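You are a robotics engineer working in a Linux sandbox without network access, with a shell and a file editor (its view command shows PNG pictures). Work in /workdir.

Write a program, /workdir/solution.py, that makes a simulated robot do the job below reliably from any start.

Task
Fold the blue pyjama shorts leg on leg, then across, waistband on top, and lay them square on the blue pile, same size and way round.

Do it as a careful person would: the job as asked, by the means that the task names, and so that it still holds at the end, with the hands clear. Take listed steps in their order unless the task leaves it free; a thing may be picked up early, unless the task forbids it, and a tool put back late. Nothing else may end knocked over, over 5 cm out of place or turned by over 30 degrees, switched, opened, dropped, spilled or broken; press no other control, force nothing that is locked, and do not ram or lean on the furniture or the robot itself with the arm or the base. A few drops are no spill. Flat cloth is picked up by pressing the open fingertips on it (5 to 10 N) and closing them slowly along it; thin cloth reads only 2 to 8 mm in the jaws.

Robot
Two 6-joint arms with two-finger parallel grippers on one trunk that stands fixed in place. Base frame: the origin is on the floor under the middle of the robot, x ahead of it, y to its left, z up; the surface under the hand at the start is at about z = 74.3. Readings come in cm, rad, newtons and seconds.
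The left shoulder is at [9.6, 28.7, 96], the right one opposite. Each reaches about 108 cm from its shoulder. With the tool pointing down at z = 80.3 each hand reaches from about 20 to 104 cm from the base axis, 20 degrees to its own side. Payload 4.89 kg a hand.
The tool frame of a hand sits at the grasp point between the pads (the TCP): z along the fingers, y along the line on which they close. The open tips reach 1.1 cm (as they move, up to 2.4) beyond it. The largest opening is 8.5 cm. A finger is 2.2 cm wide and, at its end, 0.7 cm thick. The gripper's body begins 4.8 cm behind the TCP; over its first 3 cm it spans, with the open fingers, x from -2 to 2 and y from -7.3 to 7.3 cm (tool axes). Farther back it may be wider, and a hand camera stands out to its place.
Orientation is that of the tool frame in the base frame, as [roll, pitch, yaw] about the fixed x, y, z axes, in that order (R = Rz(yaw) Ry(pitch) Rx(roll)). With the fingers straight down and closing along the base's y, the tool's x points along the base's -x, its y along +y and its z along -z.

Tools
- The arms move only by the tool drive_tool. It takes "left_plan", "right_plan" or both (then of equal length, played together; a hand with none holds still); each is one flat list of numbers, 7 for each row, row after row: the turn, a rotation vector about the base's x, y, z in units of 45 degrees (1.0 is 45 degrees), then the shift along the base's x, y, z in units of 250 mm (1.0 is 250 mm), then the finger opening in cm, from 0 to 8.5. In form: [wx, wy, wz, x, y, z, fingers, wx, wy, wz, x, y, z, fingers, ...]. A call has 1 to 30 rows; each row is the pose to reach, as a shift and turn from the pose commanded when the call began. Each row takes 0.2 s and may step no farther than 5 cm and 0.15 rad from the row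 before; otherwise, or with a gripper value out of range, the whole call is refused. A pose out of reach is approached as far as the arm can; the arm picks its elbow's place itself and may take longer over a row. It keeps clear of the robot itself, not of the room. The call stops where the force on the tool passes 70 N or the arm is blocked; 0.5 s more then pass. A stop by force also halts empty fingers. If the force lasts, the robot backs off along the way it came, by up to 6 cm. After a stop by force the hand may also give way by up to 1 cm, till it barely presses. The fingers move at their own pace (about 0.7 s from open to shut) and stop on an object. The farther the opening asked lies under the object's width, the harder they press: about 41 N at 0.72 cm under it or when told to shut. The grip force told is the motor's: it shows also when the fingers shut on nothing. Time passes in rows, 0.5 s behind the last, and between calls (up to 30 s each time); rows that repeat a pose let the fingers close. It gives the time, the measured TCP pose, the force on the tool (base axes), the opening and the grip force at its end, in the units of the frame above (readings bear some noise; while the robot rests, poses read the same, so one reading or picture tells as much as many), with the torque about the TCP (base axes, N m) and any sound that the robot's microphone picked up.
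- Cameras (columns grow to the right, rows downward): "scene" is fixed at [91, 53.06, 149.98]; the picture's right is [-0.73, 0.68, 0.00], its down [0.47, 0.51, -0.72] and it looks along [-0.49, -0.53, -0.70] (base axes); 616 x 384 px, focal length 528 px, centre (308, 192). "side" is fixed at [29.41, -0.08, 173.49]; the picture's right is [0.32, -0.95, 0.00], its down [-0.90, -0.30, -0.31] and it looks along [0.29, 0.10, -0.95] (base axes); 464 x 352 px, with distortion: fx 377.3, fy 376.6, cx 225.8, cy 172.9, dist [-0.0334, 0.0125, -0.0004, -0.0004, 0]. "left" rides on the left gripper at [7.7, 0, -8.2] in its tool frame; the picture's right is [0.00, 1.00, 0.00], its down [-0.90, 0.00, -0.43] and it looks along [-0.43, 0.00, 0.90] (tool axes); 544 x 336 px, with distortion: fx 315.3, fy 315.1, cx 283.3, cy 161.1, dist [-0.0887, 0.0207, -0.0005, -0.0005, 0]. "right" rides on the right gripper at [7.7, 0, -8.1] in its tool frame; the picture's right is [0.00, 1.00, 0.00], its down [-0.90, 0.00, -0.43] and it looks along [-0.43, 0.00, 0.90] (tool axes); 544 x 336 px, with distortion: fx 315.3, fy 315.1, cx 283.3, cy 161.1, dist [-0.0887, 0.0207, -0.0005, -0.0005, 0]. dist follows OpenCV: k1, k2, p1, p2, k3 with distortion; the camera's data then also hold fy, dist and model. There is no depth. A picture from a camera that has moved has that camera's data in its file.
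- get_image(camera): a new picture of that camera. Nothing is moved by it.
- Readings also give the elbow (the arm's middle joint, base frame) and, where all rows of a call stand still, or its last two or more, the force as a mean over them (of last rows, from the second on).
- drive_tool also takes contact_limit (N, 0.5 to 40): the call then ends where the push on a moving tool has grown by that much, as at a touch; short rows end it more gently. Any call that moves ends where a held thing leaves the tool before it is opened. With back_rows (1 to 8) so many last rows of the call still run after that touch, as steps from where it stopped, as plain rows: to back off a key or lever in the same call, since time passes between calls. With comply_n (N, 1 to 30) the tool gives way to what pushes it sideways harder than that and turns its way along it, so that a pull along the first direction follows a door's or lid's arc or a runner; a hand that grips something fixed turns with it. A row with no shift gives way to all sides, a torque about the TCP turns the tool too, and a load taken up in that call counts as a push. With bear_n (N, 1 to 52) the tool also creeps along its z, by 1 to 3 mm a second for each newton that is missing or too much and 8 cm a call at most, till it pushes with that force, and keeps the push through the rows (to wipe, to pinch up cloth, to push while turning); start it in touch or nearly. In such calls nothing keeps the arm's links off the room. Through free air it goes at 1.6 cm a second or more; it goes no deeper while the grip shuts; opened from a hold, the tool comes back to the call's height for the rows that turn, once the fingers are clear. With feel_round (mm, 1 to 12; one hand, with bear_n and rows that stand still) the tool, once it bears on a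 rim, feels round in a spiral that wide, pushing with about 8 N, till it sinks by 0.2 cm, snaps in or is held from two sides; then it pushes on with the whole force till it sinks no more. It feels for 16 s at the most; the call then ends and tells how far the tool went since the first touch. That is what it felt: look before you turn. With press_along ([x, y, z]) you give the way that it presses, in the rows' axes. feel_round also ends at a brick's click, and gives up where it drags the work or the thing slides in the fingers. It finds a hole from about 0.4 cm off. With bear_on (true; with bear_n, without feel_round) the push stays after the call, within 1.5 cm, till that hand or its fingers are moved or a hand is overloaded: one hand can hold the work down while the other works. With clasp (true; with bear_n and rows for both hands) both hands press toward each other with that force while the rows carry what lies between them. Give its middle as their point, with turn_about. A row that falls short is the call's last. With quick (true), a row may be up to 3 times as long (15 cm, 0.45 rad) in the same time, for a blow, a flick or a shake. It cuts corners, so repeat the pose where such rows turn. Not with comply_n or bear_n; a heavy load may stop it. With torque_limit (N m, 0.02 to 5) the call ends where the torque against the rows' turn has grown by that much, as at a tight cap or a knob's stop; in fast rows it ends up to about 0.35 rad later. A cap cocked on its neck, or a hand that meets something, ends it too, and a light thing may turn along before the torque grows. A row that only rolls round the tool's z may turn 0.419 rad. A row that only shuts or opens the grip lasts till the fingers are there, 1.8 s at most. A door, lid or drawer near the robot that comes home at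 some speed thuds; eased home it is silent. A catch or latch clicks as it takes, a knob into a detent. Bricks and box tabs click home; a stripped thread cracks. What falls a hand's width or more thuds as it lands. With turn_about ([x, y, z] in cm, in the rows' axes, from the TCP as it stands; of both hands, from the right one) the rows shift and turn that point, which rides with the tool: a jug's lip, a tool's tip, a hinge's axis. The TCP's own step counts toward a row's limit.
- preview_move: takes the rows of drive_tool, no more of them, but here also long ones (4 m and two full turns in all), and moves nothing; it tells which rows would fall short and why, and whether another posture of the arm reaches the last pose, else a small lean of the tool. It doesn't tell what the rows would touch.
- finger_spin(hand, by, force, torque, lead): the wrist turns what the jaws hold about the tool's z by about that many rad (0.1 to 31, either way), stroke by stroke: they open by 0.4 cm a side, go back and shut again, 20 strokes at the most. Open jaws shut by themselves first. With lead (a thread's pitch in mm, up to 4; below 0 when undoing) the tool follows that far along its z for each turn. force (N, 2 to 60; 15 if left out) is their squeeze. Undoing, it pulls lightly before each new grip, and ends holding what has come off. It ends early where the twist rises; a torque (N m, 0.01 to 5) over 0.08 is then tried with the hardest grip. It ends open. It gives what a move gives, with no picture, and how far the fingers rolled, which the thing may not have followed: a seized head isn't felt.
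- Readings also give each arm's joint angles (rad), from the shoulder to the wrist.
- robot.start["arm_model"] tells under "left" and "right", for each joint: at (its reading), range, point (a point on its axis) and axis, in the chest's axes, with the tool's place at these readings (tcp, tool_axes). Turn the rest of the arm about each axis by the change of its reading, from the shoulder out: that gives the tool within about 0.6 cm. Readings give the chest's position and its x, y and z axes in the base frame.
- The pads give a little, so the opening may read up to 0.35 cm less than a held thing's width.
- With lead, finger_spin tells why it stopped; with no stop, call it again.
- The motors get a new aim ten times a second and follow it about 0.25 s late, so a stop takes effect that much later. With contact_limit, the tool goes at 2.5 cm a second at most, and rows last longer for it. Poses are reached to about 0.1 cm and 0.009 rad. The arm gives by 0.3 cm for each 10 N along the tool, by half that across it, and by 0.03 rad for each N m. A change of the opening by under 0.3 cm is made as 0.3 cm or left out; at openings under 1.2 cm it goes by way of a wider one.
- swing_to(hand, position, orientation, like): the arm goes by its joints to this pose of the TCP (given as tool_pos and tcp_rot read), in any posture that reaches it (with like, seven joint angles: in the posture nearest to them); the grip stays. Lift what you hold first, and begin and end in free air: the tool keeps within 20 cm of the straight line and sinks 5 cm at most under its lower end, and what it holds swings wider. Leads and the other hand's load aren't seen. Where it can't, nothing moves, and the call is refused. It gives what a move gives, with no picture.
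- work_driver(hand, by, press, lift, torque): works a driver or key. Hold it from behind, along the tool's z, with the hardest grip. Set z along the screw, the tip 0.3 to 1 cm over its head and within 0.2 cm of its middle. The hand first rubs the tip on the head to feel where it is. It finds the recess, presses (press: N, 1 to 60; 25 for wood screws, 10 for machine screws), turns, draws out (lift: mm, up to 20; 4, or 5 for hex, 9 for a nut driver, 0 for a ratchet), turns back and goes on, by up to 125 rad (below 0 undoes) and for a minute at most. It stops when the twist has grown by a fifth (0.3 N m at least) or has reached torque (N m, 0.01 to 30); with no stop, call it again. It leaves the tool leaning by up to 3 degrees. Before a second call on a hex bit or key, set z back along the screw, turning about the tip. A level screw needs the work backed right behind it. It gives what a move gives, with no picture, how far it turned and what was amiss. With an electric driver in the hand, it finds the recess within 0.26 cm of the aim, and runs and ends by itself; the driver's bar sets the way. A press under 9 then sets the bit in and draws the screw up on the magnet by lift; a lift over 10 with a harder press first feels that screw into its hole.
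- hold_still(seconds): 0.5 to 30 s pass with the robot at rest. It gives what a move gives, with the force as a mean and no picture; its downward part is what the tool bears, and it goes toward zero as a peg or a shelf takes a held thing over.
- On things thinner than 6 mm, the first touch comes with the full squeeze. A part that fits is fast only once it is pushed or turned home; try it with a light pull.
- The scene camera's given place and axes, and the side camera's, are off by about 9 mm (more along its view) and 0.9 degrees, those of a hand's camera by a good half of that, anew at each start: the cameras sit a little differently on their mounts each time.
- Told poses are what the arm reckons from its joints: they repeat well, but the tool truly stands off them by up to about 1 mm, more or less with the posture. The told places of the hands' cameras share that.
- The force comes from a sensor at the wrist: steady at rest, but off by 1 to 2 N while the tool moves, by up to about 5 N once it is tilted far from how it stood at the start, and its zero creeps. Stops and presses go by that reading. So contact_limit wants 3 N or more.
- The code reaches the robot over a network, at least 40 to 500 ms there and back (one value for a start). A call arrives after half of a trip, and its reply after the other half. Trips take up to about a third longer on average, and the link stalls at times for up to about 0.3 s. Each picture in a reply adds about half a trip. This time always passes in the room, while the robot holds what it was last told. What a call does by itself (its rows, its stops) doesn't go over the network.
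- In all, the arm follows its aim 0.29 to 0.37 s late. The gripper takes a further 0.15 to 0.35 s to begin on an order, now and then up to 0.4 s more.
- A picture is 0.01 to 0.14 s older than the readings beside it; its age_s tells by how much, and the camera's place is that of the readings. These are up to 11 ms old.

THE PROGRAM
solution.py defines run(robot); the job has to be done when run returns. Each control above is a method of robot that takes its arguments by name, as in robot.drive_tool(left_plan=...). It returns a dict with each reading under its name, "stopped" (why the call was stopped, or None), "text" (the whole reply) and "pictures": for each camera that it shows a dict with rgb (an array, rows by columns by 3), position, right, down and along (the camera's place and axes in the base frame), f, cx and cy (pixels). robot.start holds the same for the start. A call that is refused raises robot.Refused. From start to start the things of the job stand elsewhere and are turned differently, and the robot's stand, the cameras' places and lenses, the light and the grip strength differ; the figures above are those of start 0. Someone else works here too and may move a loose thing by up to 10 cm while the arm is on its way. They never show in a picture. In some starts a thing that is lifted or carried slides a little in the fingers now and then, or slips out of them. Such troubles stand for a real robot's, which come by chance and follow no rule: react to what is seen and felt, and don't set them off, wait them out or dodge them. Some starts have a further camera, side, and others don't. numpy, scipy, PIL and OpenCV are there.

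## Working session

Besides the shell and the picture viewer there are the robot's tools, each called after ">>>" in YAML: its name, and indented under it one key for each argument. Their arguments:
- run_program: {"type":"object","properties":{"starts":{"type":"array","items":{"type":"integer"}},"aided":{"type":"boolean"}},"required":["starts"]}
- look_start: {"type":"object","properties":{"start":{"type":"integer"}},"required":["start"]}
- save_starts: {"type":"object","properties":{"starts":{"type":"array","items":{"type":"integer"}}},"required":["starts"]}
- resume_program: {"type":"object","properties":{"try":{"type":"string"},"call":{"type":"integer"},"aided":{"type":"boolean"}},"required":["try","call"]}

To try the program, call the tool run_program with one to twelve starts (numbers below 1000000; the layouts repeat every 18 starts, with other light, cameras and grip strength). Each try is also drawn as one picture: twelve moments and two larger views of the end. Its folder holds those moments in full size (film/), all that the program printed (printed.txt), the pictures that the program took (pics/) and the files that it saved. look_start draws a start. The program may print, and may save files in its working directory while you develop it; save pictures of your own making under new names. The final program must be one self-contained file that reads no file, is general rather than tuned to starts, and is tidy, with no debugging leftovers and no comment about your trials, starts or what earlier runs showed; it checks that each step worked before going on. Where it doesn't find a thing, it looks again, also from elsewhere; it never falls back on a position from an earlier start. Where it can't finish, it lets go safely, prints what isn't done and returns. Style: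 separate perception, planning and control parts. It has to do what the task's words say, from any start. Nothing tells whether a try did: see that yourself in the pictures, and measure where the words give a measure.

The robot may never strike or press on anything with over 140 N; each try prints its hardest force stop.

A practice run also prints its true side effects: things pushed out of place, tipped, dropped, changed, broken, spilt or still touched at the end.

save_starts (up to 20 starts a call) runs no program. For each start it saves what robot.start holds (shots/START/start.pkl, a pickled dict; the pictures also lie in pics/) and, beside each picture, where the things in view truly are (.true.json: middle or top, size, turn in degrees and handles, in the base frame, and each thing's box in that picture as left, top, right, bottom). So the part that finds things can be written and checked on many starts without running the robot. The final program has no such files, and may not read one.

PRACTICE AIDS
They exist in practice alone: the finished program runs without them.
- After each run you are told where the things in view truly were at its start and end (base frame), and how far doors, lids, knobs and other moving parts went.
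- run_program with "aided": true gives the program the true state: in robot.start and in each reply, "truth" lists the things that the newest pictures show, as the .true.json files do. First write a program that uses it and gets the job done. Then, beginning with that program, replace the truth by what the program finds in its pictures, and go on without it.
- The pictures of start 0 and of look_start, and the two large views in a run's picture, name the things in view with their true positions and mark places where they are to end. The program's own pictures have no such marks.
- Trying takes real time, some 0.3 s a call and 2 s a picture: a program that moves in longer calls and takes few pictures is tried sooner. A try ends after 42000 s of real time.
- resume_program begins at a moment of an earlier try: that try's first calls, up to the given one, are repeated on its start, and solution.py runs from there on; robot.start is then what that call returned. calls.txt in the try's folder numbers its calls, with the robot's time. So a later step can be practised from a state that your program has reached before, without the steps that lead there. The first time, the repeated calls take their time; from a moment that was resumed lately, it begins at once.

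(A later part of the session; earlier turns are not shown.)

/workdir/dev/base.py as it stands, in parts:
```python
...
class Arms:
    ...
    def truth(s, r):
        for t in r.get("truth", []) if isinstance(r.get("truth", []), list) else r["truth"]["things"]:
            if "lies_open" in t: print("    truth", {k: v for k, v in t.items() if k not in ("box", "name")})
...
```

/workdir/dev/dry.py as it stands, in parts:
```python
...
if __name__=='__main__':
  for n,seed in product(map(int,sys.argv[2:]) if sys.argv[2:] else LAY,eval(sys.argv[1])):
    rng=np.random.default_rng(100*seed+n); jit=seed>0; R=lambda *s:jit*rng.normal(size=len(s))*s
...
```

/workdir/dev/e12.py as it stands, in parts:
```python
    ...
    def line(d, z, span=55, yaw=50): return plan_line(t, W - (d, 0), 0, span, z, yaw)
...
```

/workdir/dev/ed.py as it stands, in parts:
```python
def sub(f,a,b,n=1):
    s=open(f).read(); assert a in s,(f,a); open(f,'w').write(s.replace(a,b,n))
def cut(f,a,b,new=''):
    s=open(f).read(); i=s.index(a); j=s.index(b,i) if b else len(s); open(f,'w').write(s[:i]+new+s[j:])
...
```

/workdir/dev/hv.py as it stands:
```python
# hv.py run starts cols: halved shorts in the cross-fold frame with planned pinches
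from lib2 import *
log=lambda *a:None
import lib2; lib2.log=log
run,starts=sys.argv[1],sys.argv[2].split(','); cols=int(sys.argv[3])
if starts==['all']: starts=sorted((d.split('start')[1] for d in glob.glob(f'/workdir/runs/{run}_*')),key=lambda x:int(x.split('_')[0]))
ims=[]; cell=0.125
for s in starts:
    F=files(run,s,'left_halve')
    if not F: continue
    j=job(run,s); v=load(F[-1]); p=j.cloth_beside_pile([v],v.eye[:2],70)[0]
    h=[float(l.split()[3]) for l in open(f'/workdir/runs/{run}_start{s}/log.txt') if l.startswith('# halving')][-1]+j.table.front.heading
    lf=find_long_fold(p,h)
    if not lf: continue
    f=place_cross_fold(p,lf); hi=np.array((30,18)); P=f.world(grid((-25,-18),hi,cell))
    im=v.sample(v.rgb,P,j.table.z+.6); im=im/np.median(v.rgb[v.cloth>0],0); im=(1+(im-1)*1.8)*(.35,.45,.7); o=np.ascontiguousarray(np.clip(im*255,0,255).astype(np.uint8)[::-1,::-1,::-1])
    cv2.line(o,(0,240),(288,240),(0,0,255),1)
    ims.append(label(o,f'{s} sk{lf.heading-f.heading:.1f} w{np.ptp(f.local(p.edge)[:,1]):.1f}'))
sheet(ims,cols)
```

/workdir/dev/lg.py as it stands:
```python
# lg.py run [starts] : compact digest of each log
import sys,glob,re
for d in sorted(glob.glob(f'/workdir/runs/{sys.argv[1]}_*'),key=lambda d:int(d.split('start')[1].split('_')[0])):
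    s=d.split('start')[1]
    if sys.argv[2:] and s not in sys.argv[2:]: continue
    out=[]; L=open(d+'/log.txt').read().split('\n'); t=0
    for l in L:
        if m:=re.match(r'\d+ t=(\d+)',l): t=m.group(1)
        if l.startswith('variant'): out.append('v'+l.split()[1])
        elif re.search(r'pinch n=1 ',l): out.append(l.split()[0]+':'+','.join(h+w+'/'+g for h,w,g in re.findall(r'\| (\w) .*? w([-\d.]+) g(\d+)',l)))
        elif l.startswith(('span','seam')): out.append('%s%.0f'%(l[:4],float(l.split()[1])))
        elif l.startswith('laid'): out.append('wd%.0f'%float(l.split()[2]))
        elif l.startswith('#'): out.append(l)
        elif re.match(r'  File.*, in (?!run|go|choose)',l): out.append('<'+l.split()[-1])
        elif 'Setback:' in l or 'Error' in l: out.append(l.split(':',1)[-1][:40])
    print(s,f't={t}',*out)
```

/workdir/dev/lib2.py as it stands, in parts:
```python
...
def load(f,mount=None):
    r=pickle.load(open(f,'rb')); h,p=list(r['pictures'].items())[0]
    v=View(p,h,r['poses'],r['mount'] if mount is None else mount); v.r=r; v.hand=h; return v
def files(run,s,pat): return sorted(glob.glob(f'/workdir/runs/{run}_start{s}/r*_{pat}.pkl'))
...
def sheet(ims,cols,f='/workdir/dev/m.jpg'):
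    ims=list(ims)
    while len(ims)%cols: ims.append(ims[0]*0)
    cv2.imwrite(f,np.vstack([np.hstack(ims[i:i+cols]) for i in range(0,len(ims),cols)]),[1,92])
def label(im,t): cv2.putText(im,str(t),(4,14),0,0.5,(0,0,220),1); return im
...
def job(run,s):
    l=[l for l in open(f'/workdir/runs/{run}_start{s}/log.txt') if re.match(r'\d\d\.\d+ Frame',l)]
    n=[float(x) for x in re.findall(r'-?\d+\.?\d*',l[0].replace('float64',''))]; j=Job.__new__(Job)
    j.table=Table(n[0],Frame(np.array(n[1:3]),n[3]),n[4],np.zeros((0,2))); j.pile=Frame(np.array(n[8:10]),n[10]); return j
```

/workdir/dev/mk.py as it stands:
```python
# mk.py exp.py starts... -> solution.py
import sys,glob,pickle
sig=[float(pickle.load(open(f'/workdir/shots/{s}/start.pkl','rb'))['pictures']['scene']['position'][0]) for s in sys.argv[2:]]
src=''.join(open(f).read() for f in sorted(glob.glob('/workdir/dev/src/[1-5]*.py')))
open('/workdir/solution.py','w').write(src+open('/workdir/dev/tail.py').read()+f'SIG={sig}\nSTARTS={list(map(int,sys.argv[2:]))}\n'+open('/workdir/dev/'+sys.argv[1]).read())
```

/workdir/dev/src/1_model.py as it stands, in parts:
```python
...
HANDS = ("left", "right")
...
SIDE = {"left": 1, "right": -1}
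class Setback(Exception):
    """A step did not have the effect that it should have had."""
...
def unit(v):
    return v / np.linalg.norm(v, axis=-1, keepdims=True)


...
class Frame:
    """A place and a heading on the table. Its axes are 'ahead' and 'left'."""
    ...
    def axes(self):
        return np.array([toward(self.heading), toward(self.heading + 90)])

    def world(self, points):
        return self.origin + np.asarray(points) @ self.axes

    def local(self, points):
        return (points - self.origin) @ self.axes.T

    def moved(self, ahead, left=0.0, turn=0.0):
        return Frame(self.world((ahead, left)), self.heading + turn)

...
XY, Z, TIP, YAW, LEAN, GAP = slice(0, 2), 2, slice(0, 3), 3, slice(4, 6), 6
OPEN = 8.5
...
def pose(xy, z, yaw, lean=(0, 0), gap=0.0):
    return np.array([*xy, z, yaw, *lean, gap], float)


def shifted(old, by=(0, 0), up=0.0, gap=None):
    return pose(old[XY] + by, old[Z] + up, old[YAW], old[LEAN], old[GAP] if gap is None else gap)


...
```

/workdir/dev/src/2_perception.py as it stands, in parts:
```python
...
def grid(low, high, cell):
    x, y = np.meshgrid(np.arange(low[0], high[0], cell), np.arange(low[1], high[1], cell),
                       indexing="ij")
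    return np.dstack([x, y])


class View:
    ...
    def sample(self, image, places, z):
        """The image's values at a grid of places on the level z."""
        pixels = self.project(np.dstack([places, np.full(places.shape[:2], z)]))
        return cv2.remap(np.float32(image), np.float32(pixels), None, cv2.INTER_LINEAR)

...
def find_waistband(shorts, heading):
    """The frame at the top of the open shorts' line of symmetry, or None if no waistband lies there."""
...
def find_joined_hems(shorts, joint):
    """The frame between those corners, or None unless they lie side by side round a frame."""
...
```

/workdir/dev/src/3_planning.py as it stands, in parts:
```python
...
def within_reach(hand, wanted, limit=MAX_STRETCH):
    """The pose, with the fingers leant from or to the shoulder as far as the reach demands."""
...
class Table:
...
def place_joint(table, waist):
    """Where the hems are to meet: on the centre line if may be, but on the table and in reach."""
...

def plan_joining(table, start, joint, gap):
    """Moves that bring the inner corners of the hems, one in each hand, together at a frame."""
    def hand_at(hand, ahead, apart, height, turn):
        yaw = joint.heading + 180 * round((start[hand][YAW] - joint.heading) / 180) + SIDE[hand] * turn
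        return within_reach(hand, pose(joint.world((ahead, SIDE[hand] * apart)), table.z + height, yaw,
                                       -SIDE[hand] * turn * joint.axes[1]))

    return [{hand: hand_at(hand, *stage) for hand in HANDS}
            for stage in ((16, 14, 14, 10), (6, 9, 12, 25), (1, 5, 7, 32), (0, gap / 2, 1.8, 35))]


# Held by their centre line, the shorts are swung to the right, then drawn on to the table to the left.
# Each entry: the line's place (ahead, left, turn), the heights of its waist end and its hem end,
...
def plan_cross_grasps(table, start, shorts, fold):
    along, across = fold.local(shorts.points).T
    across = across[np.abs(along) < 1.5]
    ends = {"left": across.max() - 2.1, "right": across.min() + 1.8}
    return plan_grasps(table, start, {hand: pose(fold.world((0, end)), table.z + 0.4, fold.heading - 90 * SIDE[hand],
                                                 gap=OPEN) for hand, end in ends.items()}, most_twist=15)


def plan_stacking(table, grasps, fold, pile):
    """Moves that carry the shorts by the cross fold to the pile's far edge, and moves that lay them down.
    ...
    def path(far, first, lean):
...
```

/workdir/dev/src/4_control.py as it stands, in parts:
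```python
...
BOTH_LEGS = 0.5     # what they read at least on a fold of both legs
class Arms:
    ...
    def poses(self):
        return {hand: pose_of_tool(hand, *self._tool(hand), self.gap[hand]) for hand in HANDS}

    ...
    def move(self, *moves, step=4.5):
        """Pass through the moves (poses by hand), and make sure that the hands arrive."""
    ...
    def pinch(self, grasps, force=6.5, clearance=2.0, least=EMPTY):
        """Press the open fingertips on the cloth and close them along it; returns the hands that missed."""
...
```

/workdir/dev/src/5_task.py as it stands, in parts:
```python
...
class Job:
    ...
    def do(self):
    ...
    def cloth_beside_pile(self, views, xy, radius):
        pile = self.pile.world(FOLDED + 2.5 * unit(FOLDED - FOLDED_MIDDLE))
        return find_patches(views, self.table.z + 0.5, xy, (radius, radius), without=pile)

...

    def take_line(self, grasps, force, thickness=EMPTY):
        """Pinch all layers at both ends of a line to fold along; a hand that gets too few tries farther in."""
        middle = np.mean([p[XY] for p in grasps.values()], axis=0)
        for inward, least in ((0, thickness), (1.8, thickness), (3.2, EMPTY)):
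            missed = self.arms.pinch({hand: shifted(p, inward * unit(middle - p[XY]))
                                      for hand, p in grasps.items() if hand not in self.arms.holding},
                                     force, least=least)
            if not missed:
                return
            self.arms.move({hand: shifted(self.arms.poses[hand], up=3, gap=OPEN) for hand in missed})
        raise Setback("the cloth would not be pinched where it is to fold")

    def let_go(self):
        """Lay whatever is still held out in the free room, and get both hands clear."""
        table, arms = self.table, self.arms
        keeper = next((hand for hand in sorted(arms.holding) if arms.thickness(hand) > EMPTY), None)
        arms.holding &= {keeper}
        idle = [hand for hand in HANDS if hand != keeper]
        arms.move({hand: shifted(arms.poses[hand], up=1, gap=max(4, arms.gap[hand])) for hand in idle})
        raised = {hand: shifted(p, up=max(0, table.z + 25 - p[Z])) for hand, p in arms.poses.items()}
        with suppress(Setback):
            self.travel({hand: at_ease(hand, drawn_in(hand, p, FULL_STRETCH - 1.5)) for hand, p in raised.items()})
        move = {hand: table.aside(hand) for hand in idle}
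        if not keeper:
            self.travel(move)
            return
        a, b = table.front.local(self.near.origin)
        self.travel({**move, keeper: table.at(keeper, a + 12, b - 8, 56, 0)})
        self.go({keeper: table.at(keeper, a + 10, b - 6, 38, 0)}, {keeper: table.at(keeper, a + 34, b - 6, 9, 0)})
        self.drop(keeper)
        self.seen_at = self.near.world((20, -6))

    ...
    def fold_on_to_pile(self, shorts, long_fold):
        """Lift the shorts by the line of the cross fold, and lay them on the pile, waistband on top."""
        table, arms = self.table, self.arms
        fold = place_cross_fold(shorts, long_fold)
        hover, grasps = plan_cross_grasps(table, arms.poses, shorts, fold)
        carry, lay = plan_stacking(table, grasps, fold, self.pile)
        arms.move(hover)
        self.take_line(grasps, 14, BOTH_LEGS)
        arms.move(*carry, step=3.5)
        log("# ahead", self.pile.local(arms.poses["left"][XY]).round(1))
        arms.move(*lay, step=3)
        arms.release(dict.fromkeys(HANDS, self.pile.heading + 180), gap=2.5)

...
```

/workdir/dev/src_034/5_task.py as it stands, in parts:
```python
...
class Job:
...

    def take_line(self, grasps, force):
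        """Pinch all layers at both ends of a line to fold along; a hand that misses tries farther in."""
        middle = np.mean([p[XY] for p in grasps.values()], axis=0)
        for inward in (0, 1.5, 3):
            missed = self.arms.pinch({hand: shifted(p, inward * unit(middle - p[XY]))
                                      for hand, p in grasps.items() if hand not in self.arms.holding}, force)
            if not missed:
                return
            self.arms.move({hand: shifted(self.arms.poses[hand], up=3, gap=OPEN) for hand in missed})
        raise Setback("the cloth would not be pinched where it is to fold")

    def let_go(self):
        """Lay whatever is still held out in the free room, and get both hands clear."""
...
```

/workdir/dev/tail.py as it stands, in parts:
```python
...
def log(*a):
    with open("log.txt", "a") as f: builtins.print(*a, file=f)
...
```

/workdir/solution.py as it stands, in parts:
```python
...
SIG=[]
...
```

```bash
cd /workdir/dev; cp -r src src_036; python lg.py 036 | sed -E 's/ [0-9]+:l[0-9./]+ [0-9]+:r[0-9./]+ span4. [0-9]+:l[0-9./]+//; s/# tips[^#]*//g; s/array//g; s/# pile 0.. //g'; python fin.py 036 all 4 | grep size | cut -c1-150
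```

```text
6 t=557 span65 # open 1409 [-7.  3.] [[-30.0, 17.0], [-32.0, -19.0]] 94:l0.61/34,r0.43/83 # joined 997 (([33., -2.]), -2) # ! the legs do not lie side by side | # pick 1002 False 42.0 111:l0.0/67 121:l0.52/11 133:r0.29/83 span46 151:l0.41/15 span64 # pick 1859 True 60.0 173:l0.43/20,r0.43/8 189:l0.35/26,r0.43/13 span65 # open 1327 [-9. -1.] [[-30.0, 18.0], [-29.0, -18.0]] 209:l0.55/18,r0.52/17 # joined 1750 (([43.,  0.]), 0) # halving left 5 40 222:l0.49/83,r0.41/83 span38 # halved 1196 46.9 # -0.8 18.4 28.6 242:l0.67/74,r0.67/21 # ahead [-0.1 -2.8] # beyond [-0.1 -0.2  0.6 -0.2] # DONE 6.1
1012 t=293 span61 # open 1323 [-9.  2.] [[-30.0, 16.0], [-31.0, -18.0]] 92:l0.6/5,r0.6/7 # joined 1842 (([43.,  0.]), 0) # halving left 30 0 104:l0.67/12,r0.48/31 span38 # halved 1138 43.1 # 0.4 19.3 27.8 126:l0.84/40,r0.6/33 # ahead [ 3.9 -4. ] # beyond [0.7 0.8 0.6 0.7] # DONE 6.4
1014 t=287 span63 # open 1345 [-9.  2.] [[-29.0, 16.0], [-31.0, -18.0]] 93:l0.44/54,r0.4/55 # joined 1791 (([43., -2.]), -6) # halving left -2 20 105:l0.48/55,r0.4/55 span37 # halved 1121 44.0 # 0.2 19.4 27.9 123:l0.68/43,r0.68/29 # ahead [-0.2 -3. ] # beyond [-0.3 -0.   0.9 -0.1] # DONE 6.2
1015 t=272 span63 # open 1521 [-7.  2.] [[-37.0, 16.0], [-33.0, -18.0]] 92:l0.28/43,r0.52/7 # joined 1892 (([44.,  0.]), 2) # halving left 0 40 104:l0.52/30,r0.32/43 span38 # halved 1155 45.8 # 0.1 18.6 27.8 122:l0.8/43,r0.64/30 # ahead [ 3.9 -3.7] # beyond [-0.2  0.2  0.7  0.8] # DONE 5.7
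1016 t=280 span64 # open 1390 [-8.  2.] [[-31.0, 16.0], [-34.0, -16.0]] 93:l0.64/9,r0.36/39 # joined 1910 (([44.,  1.]), 2) # halving left 0 0 105:l0.72/7,r0.64/5 span38 # halved 1130 45.4 # -0.2 18.8 27.7 124:l0.92/37,r0.72/14 # ahead [ 3.8 -4.2] # beyond [ 0.7 -0.3  0.6  1.1] # DONE 6.0
1017 t=288 span64 # open 1485 [-7.  2.] [[-34.0, 16.0], [-34.0, -17.0]] 94:l0.29/86,r0.39/86 # joined 1814 (([43., -1.]), -3) # halving left -6 40 106:l0.73/39,r0.29/86 span39 # halved 1152 46.6 # -0.3 18.3 28.2 126:l0.68/74,r0.6/51 # ahead [ 3.9 -3. ] # beyond [-0.2  0.1  0.6  0.2] # DONE 5.9
1019 t=286 span63 # open 1436 [-6.  3.] [[-32.0, 17.0], [-34.0, -17.0]] 94:l0.48/30,r0.36/30 # joined 2020 (([44.,  1.]), 2) # halving left 7 20 106:l0.65/20,r0.53/4 span40 # halved 1163 44.9 # 0.5 19.3 28.1 127:l0.96/29,r0.72/25 # ahead [ 3.8 -3.8] # beyond [-0.3  0.8  0.6  0.5] # DONE 6.3
1020 t=286 span63 # open 1397 [-9.  1.] [[-33.0, 16.0], [-32.0, -16.0]] 93:l0.32/60,r0.44/60 # joined 1943 (([44.,  0.]), 2) # halving left 11 20 105:l0.44/60,r0.68/15 span38 # halved 1149 46.0 # -0.1 19.4 27.3 124:l0.88/60,r0.72/50 # ahead [ 4.  -4.2] # beyond [-0.1  0.4  0.6  0.4] # DONE 6.9
1021 t=322 span65 # open 1495 [-5.  2.] [[-36.0, 15.0], [-34.0, -20.0]] 96:l0.55/9,r0.32/58 # joined 1873 (([44.,  0.]), 0) # halving left 0 20 109:l0.47/58,r0.8/42 span38 # halved 1166 46.3 # -0.7 18.6 28.4 127:l0.61/41,r0.32/58 137:r0.76/47 # ahead [ 3.8 -4.4] # beyond [ 0.8 -0.3  1.1  1.5] # DONE 6.9
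1022 t=364 span63 # open 1443 [-8.  1.] [[-30.0, 17.0], [-35.0, -15.0]] 94:l0.36/76,r0.28/75 # joined 1789 (([42.,  2.]), 8) # halving left -11 20 107:l0.6/18,r0.36/75 span37 # halved 1171 44.5 # -0.1 19.0 28.9 125:l0.64/50,r0.48/75 135:r0.68/49 # ahead [ 3.8 -3.2] # beyond [-0.6 -0.1  2.4  1.3] # DONE 6.4
1024 t=396 span63 # open 1399 [-8.  3.] [[-33.0, 15.0], [-33.0, -17.0]] 97:l0.32/54,r0.36/53 # joined 1714 (([39., -0.]), -12) # halving left 13 60 110:l0.79/18,r0.68/6 span37 # halved 1178 43.1 # 1.6 19.8 31.4 # !! leg does not lie neatly on leg | 136:l0.55/10 149:r0.32/53 span47 # !! the arms have no room for the next move | <do <new <spread <new
1025 t=389 span64 # open 1369 [-10.   2.] [[-31.0, 15.0], [-33.0, -16.0]] 98:l0.43/7,r0.48/7 # joined 1930 (([44., -0.]), -2) # halving left 20 40 111:l0.72/11,r0.53/6 span38 # halved 1185 44.7 # -0.2 19.2 29.3 132:l0.67/48,r0.48/59 142:r0.67/51 # ahead [-4.   0.4] # beyond [-0.2 -0.3  2.8  0.9] # !! the shorts do not lie square on the pile | 189:r0.29/59 <do <new <spread <new
```

View /workdir/dev/m.jpg

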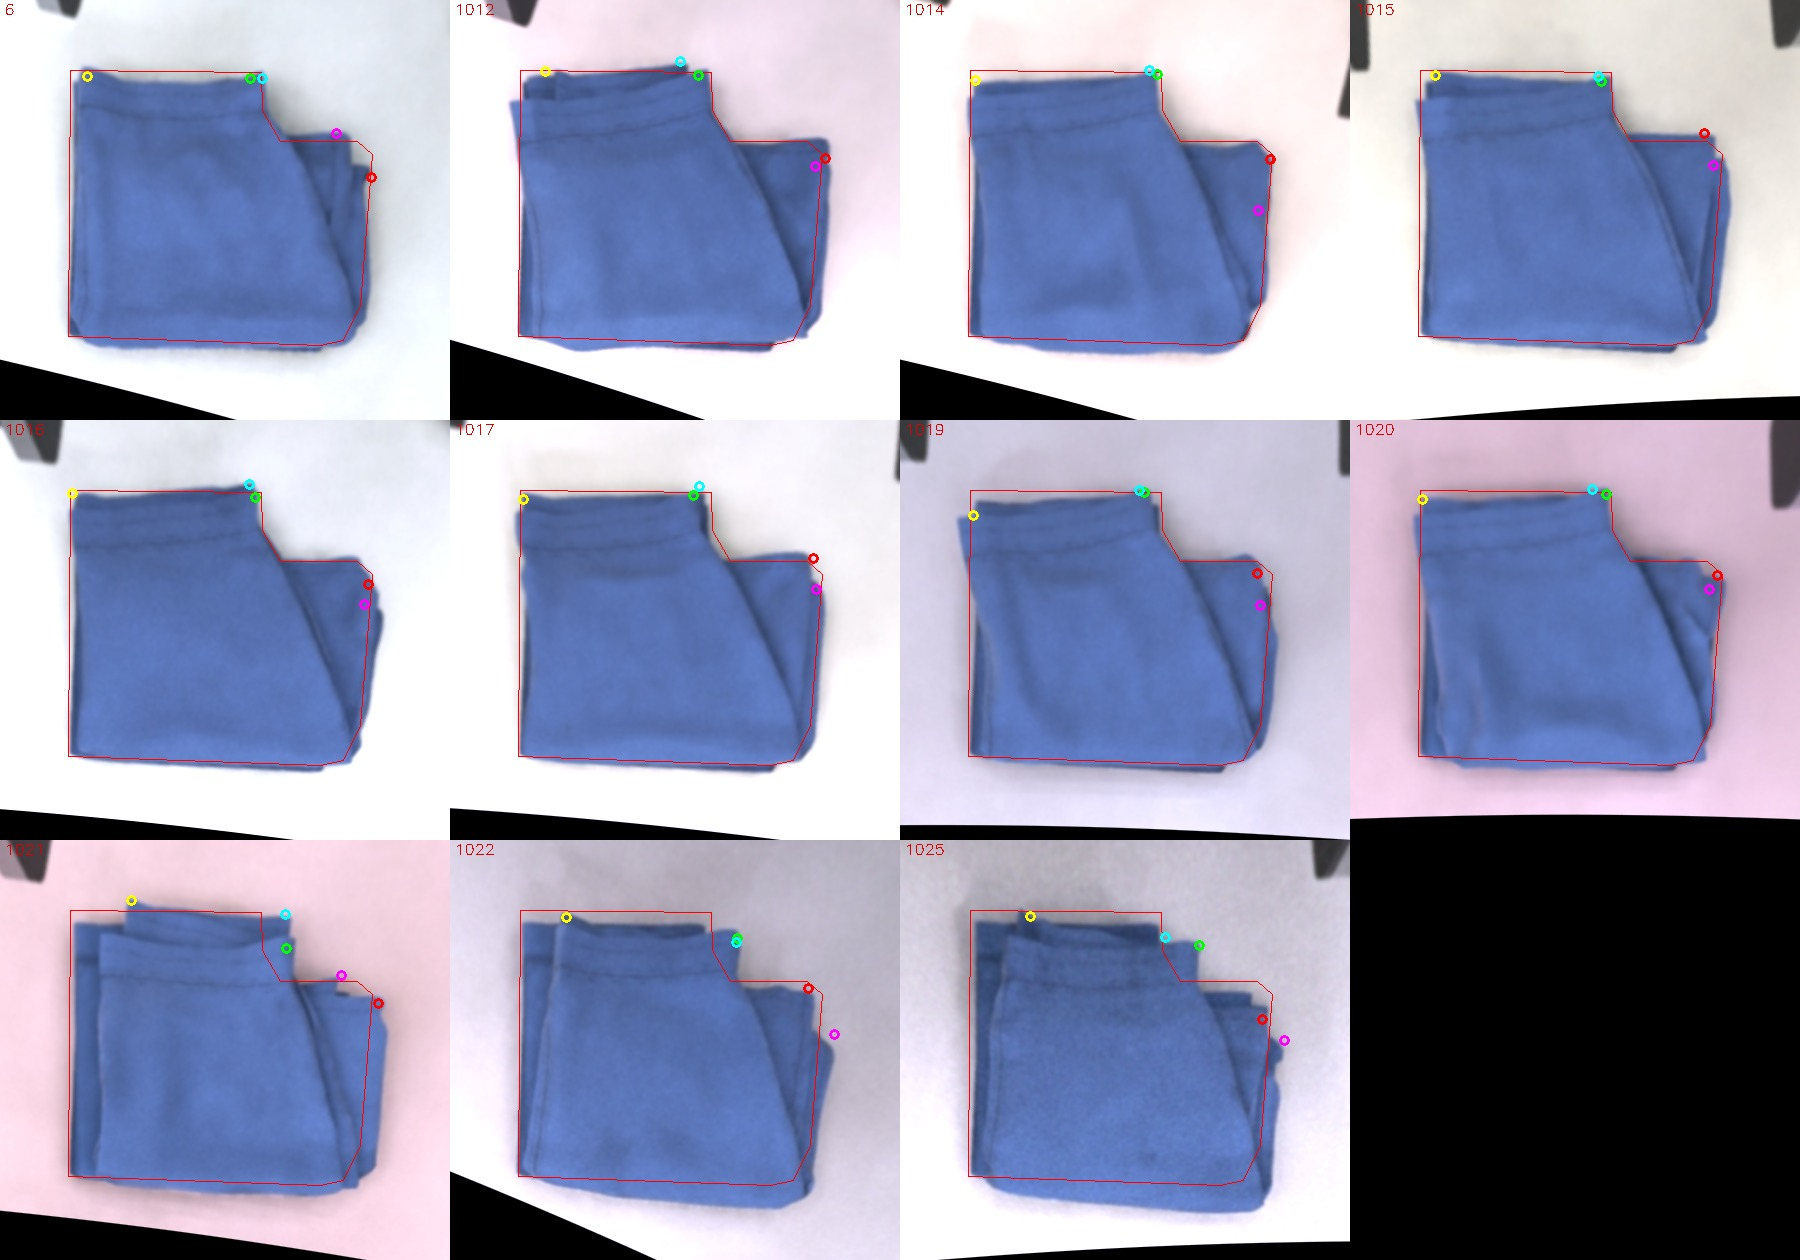

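```bash
cd /workdir/dev; python hv.py 036 1021,1022,1025,1012,1017,1015 6; cp m.jpg m1.jpg; python last.py '036:6,1024' 'left_(open|join)' 4 0.25 '(36,38)' '[0,2]'; cp m.jpg m2.jpg;  python last.py '036:1024' 'left_(halve|wide)' 2 0.25 '(36,32)' '[2,-1]'; python -c "
import cv2,numpy as np
r=cv2.imread
cv2.imwrite('m.jpg',np.vstack([r('m1.jpg'),np.hstack([r('m2.jpg'),r('m.jpg')])]))"; grep -B6 -A3 'no room' ../runs/036_start1024/log.txt | cut -c1-220; ls ../runs/036_start1024 | tail -9
```

```text
span 46.65140786022858
153 t=364 wide:do/new/spread/new/open_heap/take_lowest_corner/move n=15 | l [71.3  57.16 96.05] F[-0.1 -1.  -0.4] w0.29 g53.7 | r [69.18 10.61 96.07] F[ 0.   1.4 -0.5] w0.32 g53.5 
154 t=366 wide:do/new/spread/new/open_heap/take_lowest_corner/drop/move n=7 | l [71.3  57.14 83.17] F[ 0.2 -4.8  1.7] w0.32 g53.6 
155 t=368 wide:do/new/spread/new/open_heap/take_lowest_corner/drop/release/move n=1 | l [71.28 57.23 82.97] F[0.1 0.3 0.1] w4.0 g0.1 
156 t=371 wide:do/new/spread/new/open_heap/take_lowest_corner/drop/release/move n=5 | l [68.39 58.91 91.96] F[ 1.4 -0.9 -0.1] w4.0 g0.1 
157 t=374 wide:do/new/spread/new/open_heap/take_lowest_corner/see/look_down/travel/move n=8 | l [ 49.45  34.83 108.96] F[-0.3  1.   0.1] w8.52 g0.1 
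# !! the arms have no room for the next move |
159 t=376 wide:do/let_go/move n=1 | l [ 49.37  34.86 110.03] F[0.  0.1 0.2] w8.52 g0.1 
160 t=378 wide:do/let_go/travel/move n=7 | l [ 49.08  34.86 109.96] F[ 1.4 -0.3  0.5] w8.52 g0.0 | r [ 68.68  10.26 101.06] F[ 0.7  0.5 -1.1] w0.32 g53.5 
161 t=382 wide:do/let_go/travel/move n=13 | l [ 53.79  70.71 101.81] F[0.  0.2 0.3] w8.52 g0.0 | r [ 54.16  25.46 131.63] F[ 0.4  0.3 -2.7] w0.32 g54.0 
r126_left_pick.pkl
r128_left_pick.pkl
r130_left_pick.pkl
r140_right_trail.pkl
r143_right_trail.pkl
r158_left_wide.pkl
r167_left_pick.pkl
solution.py
text.txt
```

View /workdir/dev/m.jpg

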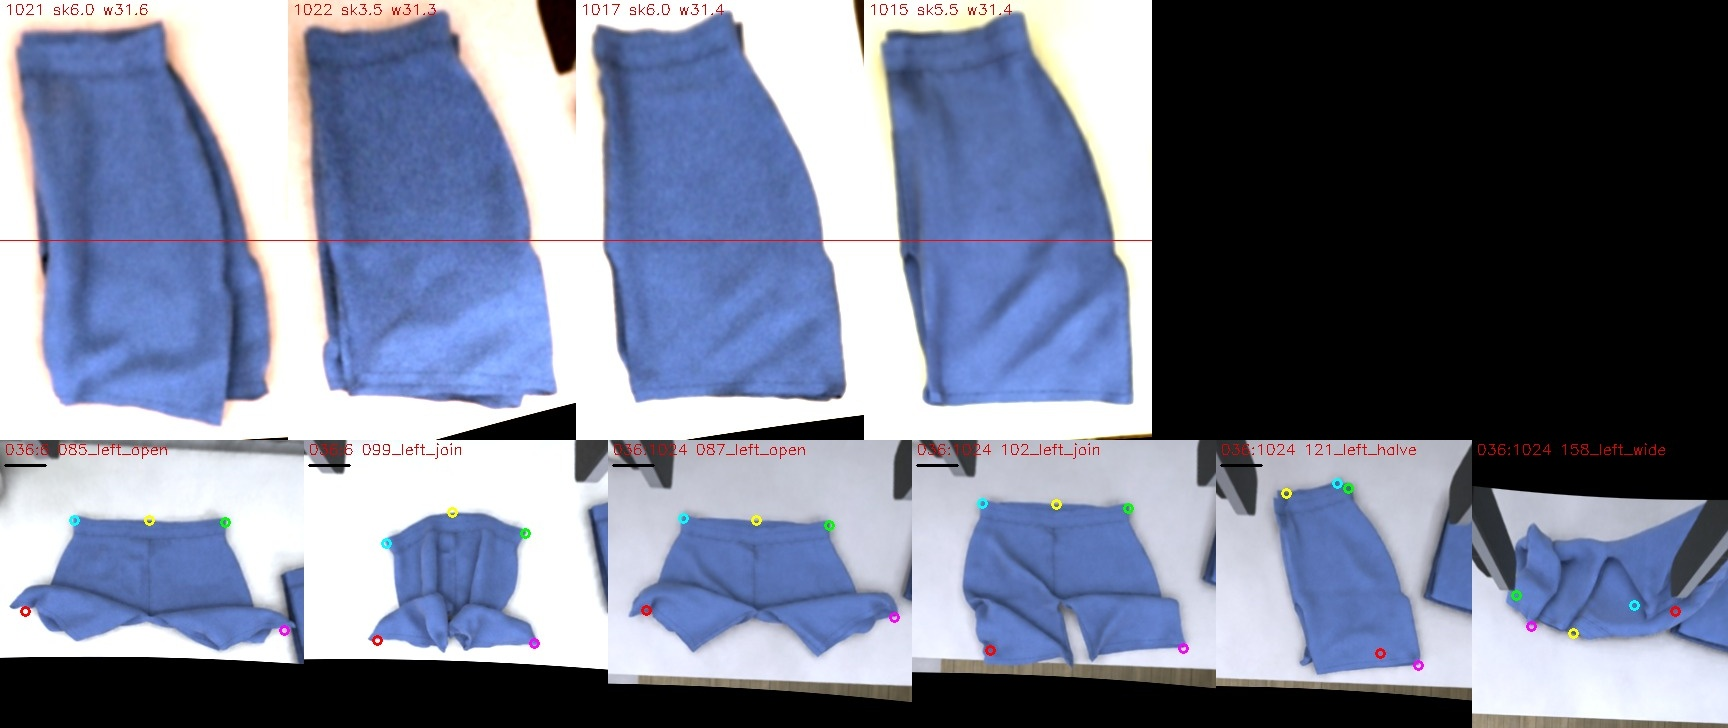

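```bash
cd /workdir/dev; python last.py '034:1014,1016,1017,1020,1022,1025;036:1014,1016,1017,1020,1022,1025,6,1012,1015,1019,1021,1024;033:6,4,7,11,13,16' 'left_open' 6 0.23 '(22,36)' '[0]'
```

```text
(no output)
```

View /workdir/dev/m.jpg

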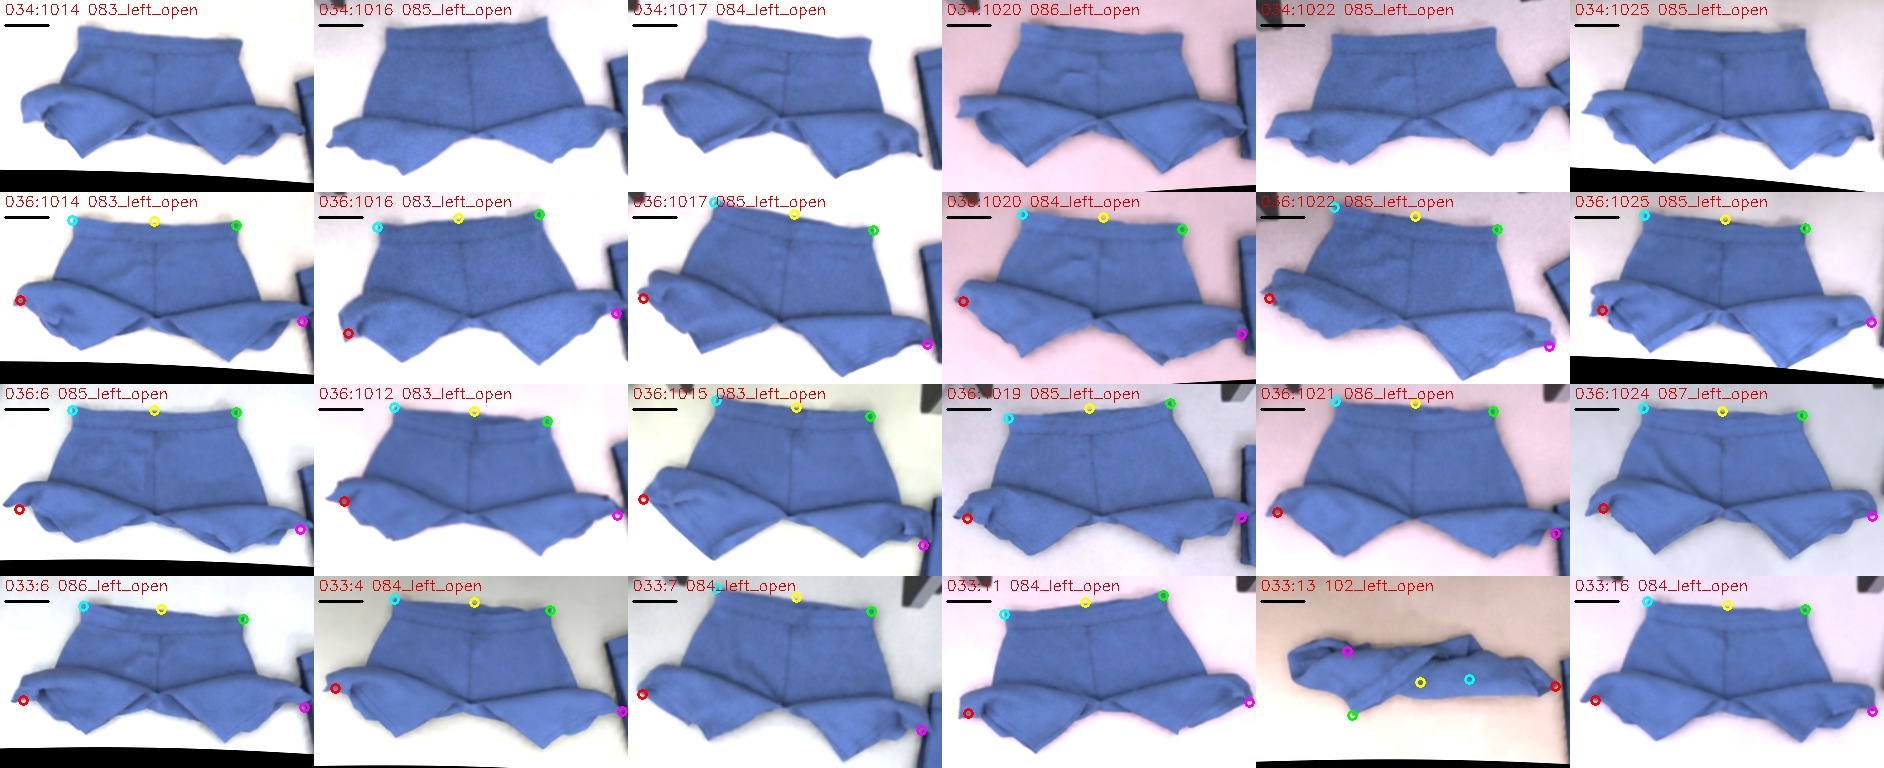

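```bash
cd /workdir/dev; cat > t15.py <<'E'
from lib2 import *
import lib2; lib2.log=lambda *a:None
ims=[]; rows=[]
for d in sorted(glob.glob('/workdir/runs/03[236]_*')):
    run,s=d[14:17],d.split('start')[1]; H=files(run,s,'left_halve'); J=files(run,s,'left_join')
    H=[f for f in H if 'see' in pickle.load(open(f,'rb'))['where']]
    if not H: continue
    J=[f for f in J if f<H[0] and 'see' in pickle.load(open(f,'rb'))['where']]; n=lambda f:int(os.path.basename(f)[1:4]); J=[f for f in J if n(f)>n(J[-1])-9]
    j=job(run,s); V=[load(f) for f in J]; p=j.cloth_beside_pile(V,V[0].eye[:2],70)[0]
    l=[l for l in open(d+'/log.txt') if 'fold_leg_on_leg' in l and 'pinch n=1 ' in l][0]
    xy=[np.array(x.split(),float)[:2] for x in re.findall(r'\| \w \[(.*?)\]',l)]; th=re.findall(r' w([-\d.]+) g(\d+)',l)[1]
    w=find_waistband(j.cloth_beside_pile([load([f for f in files(run,s,'left_open') if f<J[0]][-1])],V[0].eye[:2],70)[0],j.table.front.heading)
    if not w: continue
    hem=find_joined_hems(p,place_joint(j.table,w))
    if not hem or p.area<1500: continue
    g=hem.moved(3.7); a,c=g.local(p.points).T; c=c[abs(a)<.4]
    v=load(H[0]); T=[t for t in v.r['truth'] if 'own_corners' in t][0]; C=np.array(T['own_corners'])[:,:2]
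    T0=[t for t in V[0].r['truth'] if 'own_corners' in t][0]; C0=g.local(np.array(T0['own_corners'])[:2,:2]); L=int(C0[1,1]>C0[0,1])
    h=[float(l.split()[3]) for l in open(d+'/log.txt') if l.startswith('# halving')][0]+j.table.front.heading; f=Frame(np.array(T['neck'][:2]),h)
    o=f.local(C[1-L])-f.local(C[L])
    P=g.world(grid((-8,-32),(22,32),.2)); im=V[0].sample(V[0].rgb,P,j.table.z+.6); im=im/np.median(V[0].rgb[V[0].cloth>0],0); im=(1+(im-1)*1.8)*(.35,.45,.7); im=np.ascontiguousarray(np.clip(im*255,0,255).astype(np.uint8)[::-1,::-1,::-1])
    for q in (4.25,-4.25): cv2.line(im,(int(160-5*q),105),(int(160-5*q),115),(0,0,255),2)
    rows.append((o[1],label(im,f'{run}:{s} top-bot {o.round(1)} {"/".join(th)}')))
sheet([r[1] for r in sorted(rows,key=lambda r:r[0])],6)
E
python t15.py
```

```text
(no output)
```

View /workdir/dev/m.jpg

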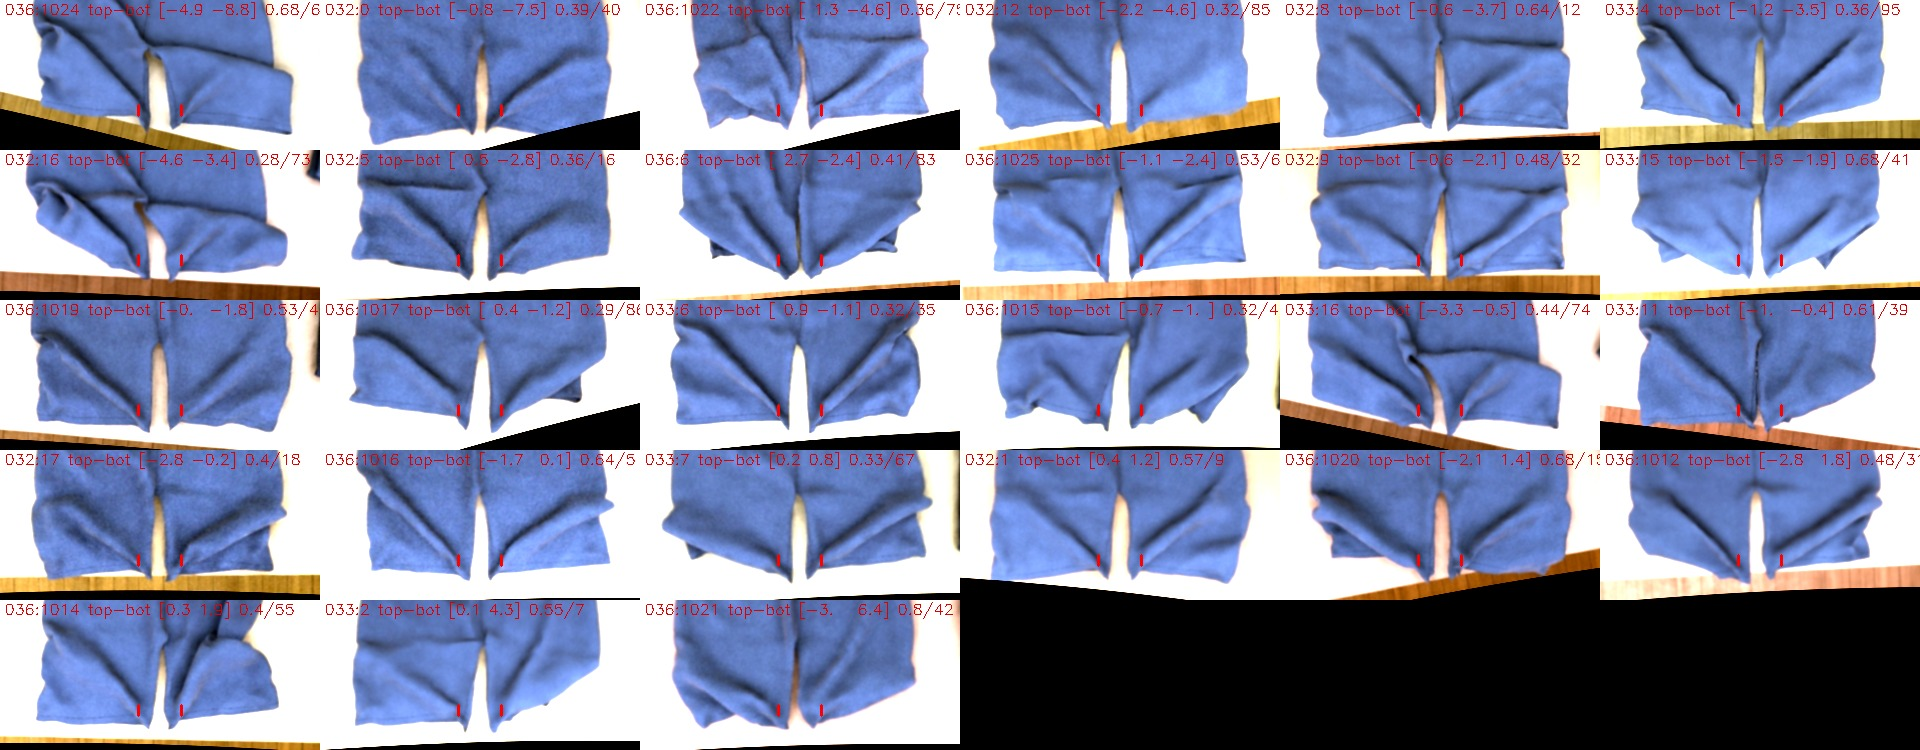

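```bash
cd /workdir/dev; python - <<'E'
from ed import *
cut(T,"    def take_line(","    def let_go(",'''    def take_line(self, grasps, force):
        """Pinch all layers at both ends of a line to fold along; a hand that misses tries farther in."""
        middle = np.mean([p[XY] for p in grasps.values()], axis=0)
        for inward in (0, 1.5, 3):
            missed = self.arms.pinch({hand: shifted(p, inward * unit(middle - p[XY]))
                                      for hand, p in grasps.items() if hand not in self.arms.holding}, force)
            if not missed:
                return
            self.arms.move({hand: shifted(self.arms.poses[hand], up=3, gap=OPEN) for hand in missed})
        raise Setback("the cloth would not be pinched where it is to fold")

''')
import shutil; shutil.copy('src_034/4_control.py',C)
sub(T,"""        carry, lay = plan_stacking(table, grasps, fold, self.pile)
        arms.move(hover)
        self.take_line(grasps, 14, BOTH_LEGS)
""","""        arms.move(hover)
        self.take_line(grasps, 14)
        carry, lay = plan_stacking(table, arms.poses, fold, self.pile)
""")
sub(L,"across.min() + 1.8","across.min() + 3.4")
cut(L,"def plan_joining(","# Held by their centre line",'''# The way of the hems' inner corners to their joint. Each entry: share of the way that is left,
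# distance from the centre line, height, and how far the hand is turned and leant out of the other's way.
JOINING = ((1, 14, 14, 10), (0.4, 9, 12, 25), (0.06, 5, 7, 32))


def plan_joining(table, start, joint, gap):
    """Moves that bring the inner corners of the hems, one in each hand, together at a frame."""
    def hand_at(hand, share, apart, height, turn):
        xy = joint.world((share * joint.local(start[hand][XY])[0], SIDE[hand] * apart))
        yaw = joint.heading + 180 * round((start[hand][YAW] - joint.heading) / 180) + SIDE[hand] * turn
        return within_reach(hand, pose(xy, table.z + height, yaw, -SIDE[hand] * turn * joint.axes[1]))

    return [{hand: hand_at(hand, *stage) for hand in HANDS} for stage in (*JOINING, (0, gap / 2, 1.8, 35))]


''')
E
cat > e18.py <<'E'
class Enough(Exception): pass
LIMIT = 720
def go(spy):
    global JOINING
    j = spy.job = Job(spy); arms = j.arms; state = dict(forced=False)
    k = int(np.argmin(abs(np.array(SIG) - spy.start["pictures"]["scene"]["position"][0])))
    log("variant", int(k % 4 > 0))
    if k % 4: JOINING = ((0.8, 15, 8, 10), (0.3, 11, 7, 25), (0.06, 5, 4.5, 32))
    def hook(name, tag):
        old = getattr(j, name)
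        def new(*a):
            if name in ("spread", "take_hems", "open_heap") and arms.reading["t"] > LIMIT: raise Enough
            before, spy.tag = spy.tag, tag; r = old(*a)
            if name == "survey": log(j.table.z, j.table.front, j.table.depth, len(j.table.plants), j.table.plants.mean(0), j.pile)
            if name == "inspect_pile":
                log("# DONE", round(spy.truth["top_z"] - j.table.z, 1))
                if arms.reading["t"] < 420: state["forced"] = True; raise Setback("FORCED")
            if name == "join_legs" and state["forced"]: log("# RECOVERED"); raise Enough
            spy.tag = before
            return r
        setattr(j, name, new)
    for name, tag in dict(survey="survey", spread="pick", take_hems="pick", take_trailing_end="trail", open_heap="wide", lay_open="open", lay_down="legs", join_legs="join", fold_leg_on_leg="halve", fold_on_to_pile="cross", inspect_pile="end").items(): hook(name, tag)
    j.do()
E
sed -i 's/^  for n,seed in product/  lib2.JOINING=eval(os.environ.get("J","lib2.JOINING"))\n&/' dry.py;  J='((0.8, 15, 8, 10), (0.3, 11, 7, 25), (0.06, 5, 4.5, 32))' timeout 550 python dry.py '[2]' | cut -c1-170
```

```text
0 2 ok [ 3. 37.] -14 ('left', -10, 60) (array([ 4. , -3.8]),) 197
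1 2 ok [ 0. 41.] 6 ('left', 2, 60) (array([ 4. , -3.8]),) 197 
    MARGIN move/release/lay_down m-1.1 apart 26.4@0/5 knuck-knuck str 53-58.3 73-76.3 roll 154 113 low 7.8
2 2 ok [ 6.33 31.  ] 2 ('left', 5, 0) (array([ 4. , -3.8]),) 191 
    MARGIN move/tighten/hang_taut m-2.2 apart 36.6@16/17 elbow-elbow str 55-55.2 58-59.6 roll 179 78 low 16.0 
    MARGIN move/lay_down/take_hems m-2.1 apart 36.7@0/22 elbow-elbow str 55-69.6 58-74.7 roll 179 84 low 16.0 
    MARGIN move/release/lay_down m-1.5 apart 34.4@5/6 elbow-elbow str 22-23.3 22-23.0 roll 176 87 low 8.9
4 2 ok [-5. 32.] -2 ('left', 29, 0) (array([ 4. , -3.8]),) 196
6 2 ok [ 3. 34.] -2 ('left', 10, 0) (array([-1.5, -2.2]),) 199 
    MARGIN move/release/lay_down m-1.0 apart 41.3@4/5 elbow-elbow str 27-34.3 26-32.4 roll 173 84 low 7.6
7 2 ok [ 3.94 33.  ] -2 ('left', 2, 40) (array([ 4. , -3.8]),) 189
12 2 ok [ 2. 37.] -10 ('left', 1, 40) (array([ 2. , -3.8]),) 194
13 2 ok [ 7.59 32.  ] -2 ('left', -3, 20) (array([ 4. , -3.8]),) 190
14 2 ok [ 3.58 38.  ] -14 ('left', -15, 20) (array([ 4. , -3.8]),) 194
15 2 ok [ 3. 34.] -2 ('left', 2, 0) (array([ 4. , -3.8]),) 194
16 2 ok [-10.  32.] 2 ('left', 20, 60) (array([ 4. , -3.8]),) 196
17 2 ok [-3. 34.] 2 ('left', 27, 0) (array([-4.5, -0.3]),) 197
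```

>>> save_starts:
  starts: [1026,1027,1029,1030,1031,1032,1034,1038,1039,1040,1042,1043]

```text
shots/1026: start.pkl, pics/000_scene.true.json, pics/000_right.true.json, pics/000_left.true.json, pics/000_side.true.json
shots/1027: start.pkl, pics/000_scene.true.json, pics/000_right.true.json, pics/000_left.true.json, pics/000_side.true.json
shots/1029: start.pkl, pics/000_scene.true.json, pics/000_right.true.json, pics/000_left.true.json, pics/000_side.true.json
shots/1030: start.pkl, pics/000_scene.true.json, pics/000_right.true.json, pics/000_left.true.json, pics/000_side.true.json
shots/1031: start.pkl, pics/000_scene.true.json, pics/000_right.true.json, pics/000_left.true.json, pics/000_side.true.json
shots/1032: start.pkl, pics/000_scene.true.json, pics/000_right.true.json, pics/000_left.true.json, pics/000_side.true.json
shots/1034: start.pkl, pics/000_scene.true.json, pics/000_right.true.json, pics/000_left.true.json, pics/000_side.true.json
shots/1038: start.pkl, pics/000_scene.true.json, pics/000_right.true.json, pics/000_left.true.json, pics/000_side.true.json
shots/1039: start.pkl, pics/000_scene.true.json, pics/000_right.true.json, pics/000_left.true.json, pics/000_side.true.json
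shots/1040: start.pkl, pics/000_scene.true.json, pics/000_right.true.json, pics/000_left.true.json, pics/000_side.true.json
shots/1042: start.pkl, pics/000_scene.true.json, pics/000_right.true.json, pics/000_left.true.json, pics/000_side.true.json
shots/1043: start.pkl, pics/000_scene.true.json, pics/000_right.true.json, pics/000_left.true.json, pics/000_side.true.json
```

```bash
cd /workdir/dev; python mk.py e18.py 1026 1027 1029 1030 1031 1032 1034 1038 1039 1040 1042 1043; cp -r src src_037; grep ^SIG ../solution.py
```

```text
SIG=[87.57, 32.44, 93.1, 106.84, 101.61, 100.59, 96.08, 91.43, 80.77, -0.14, 85.2, 119.07]
```

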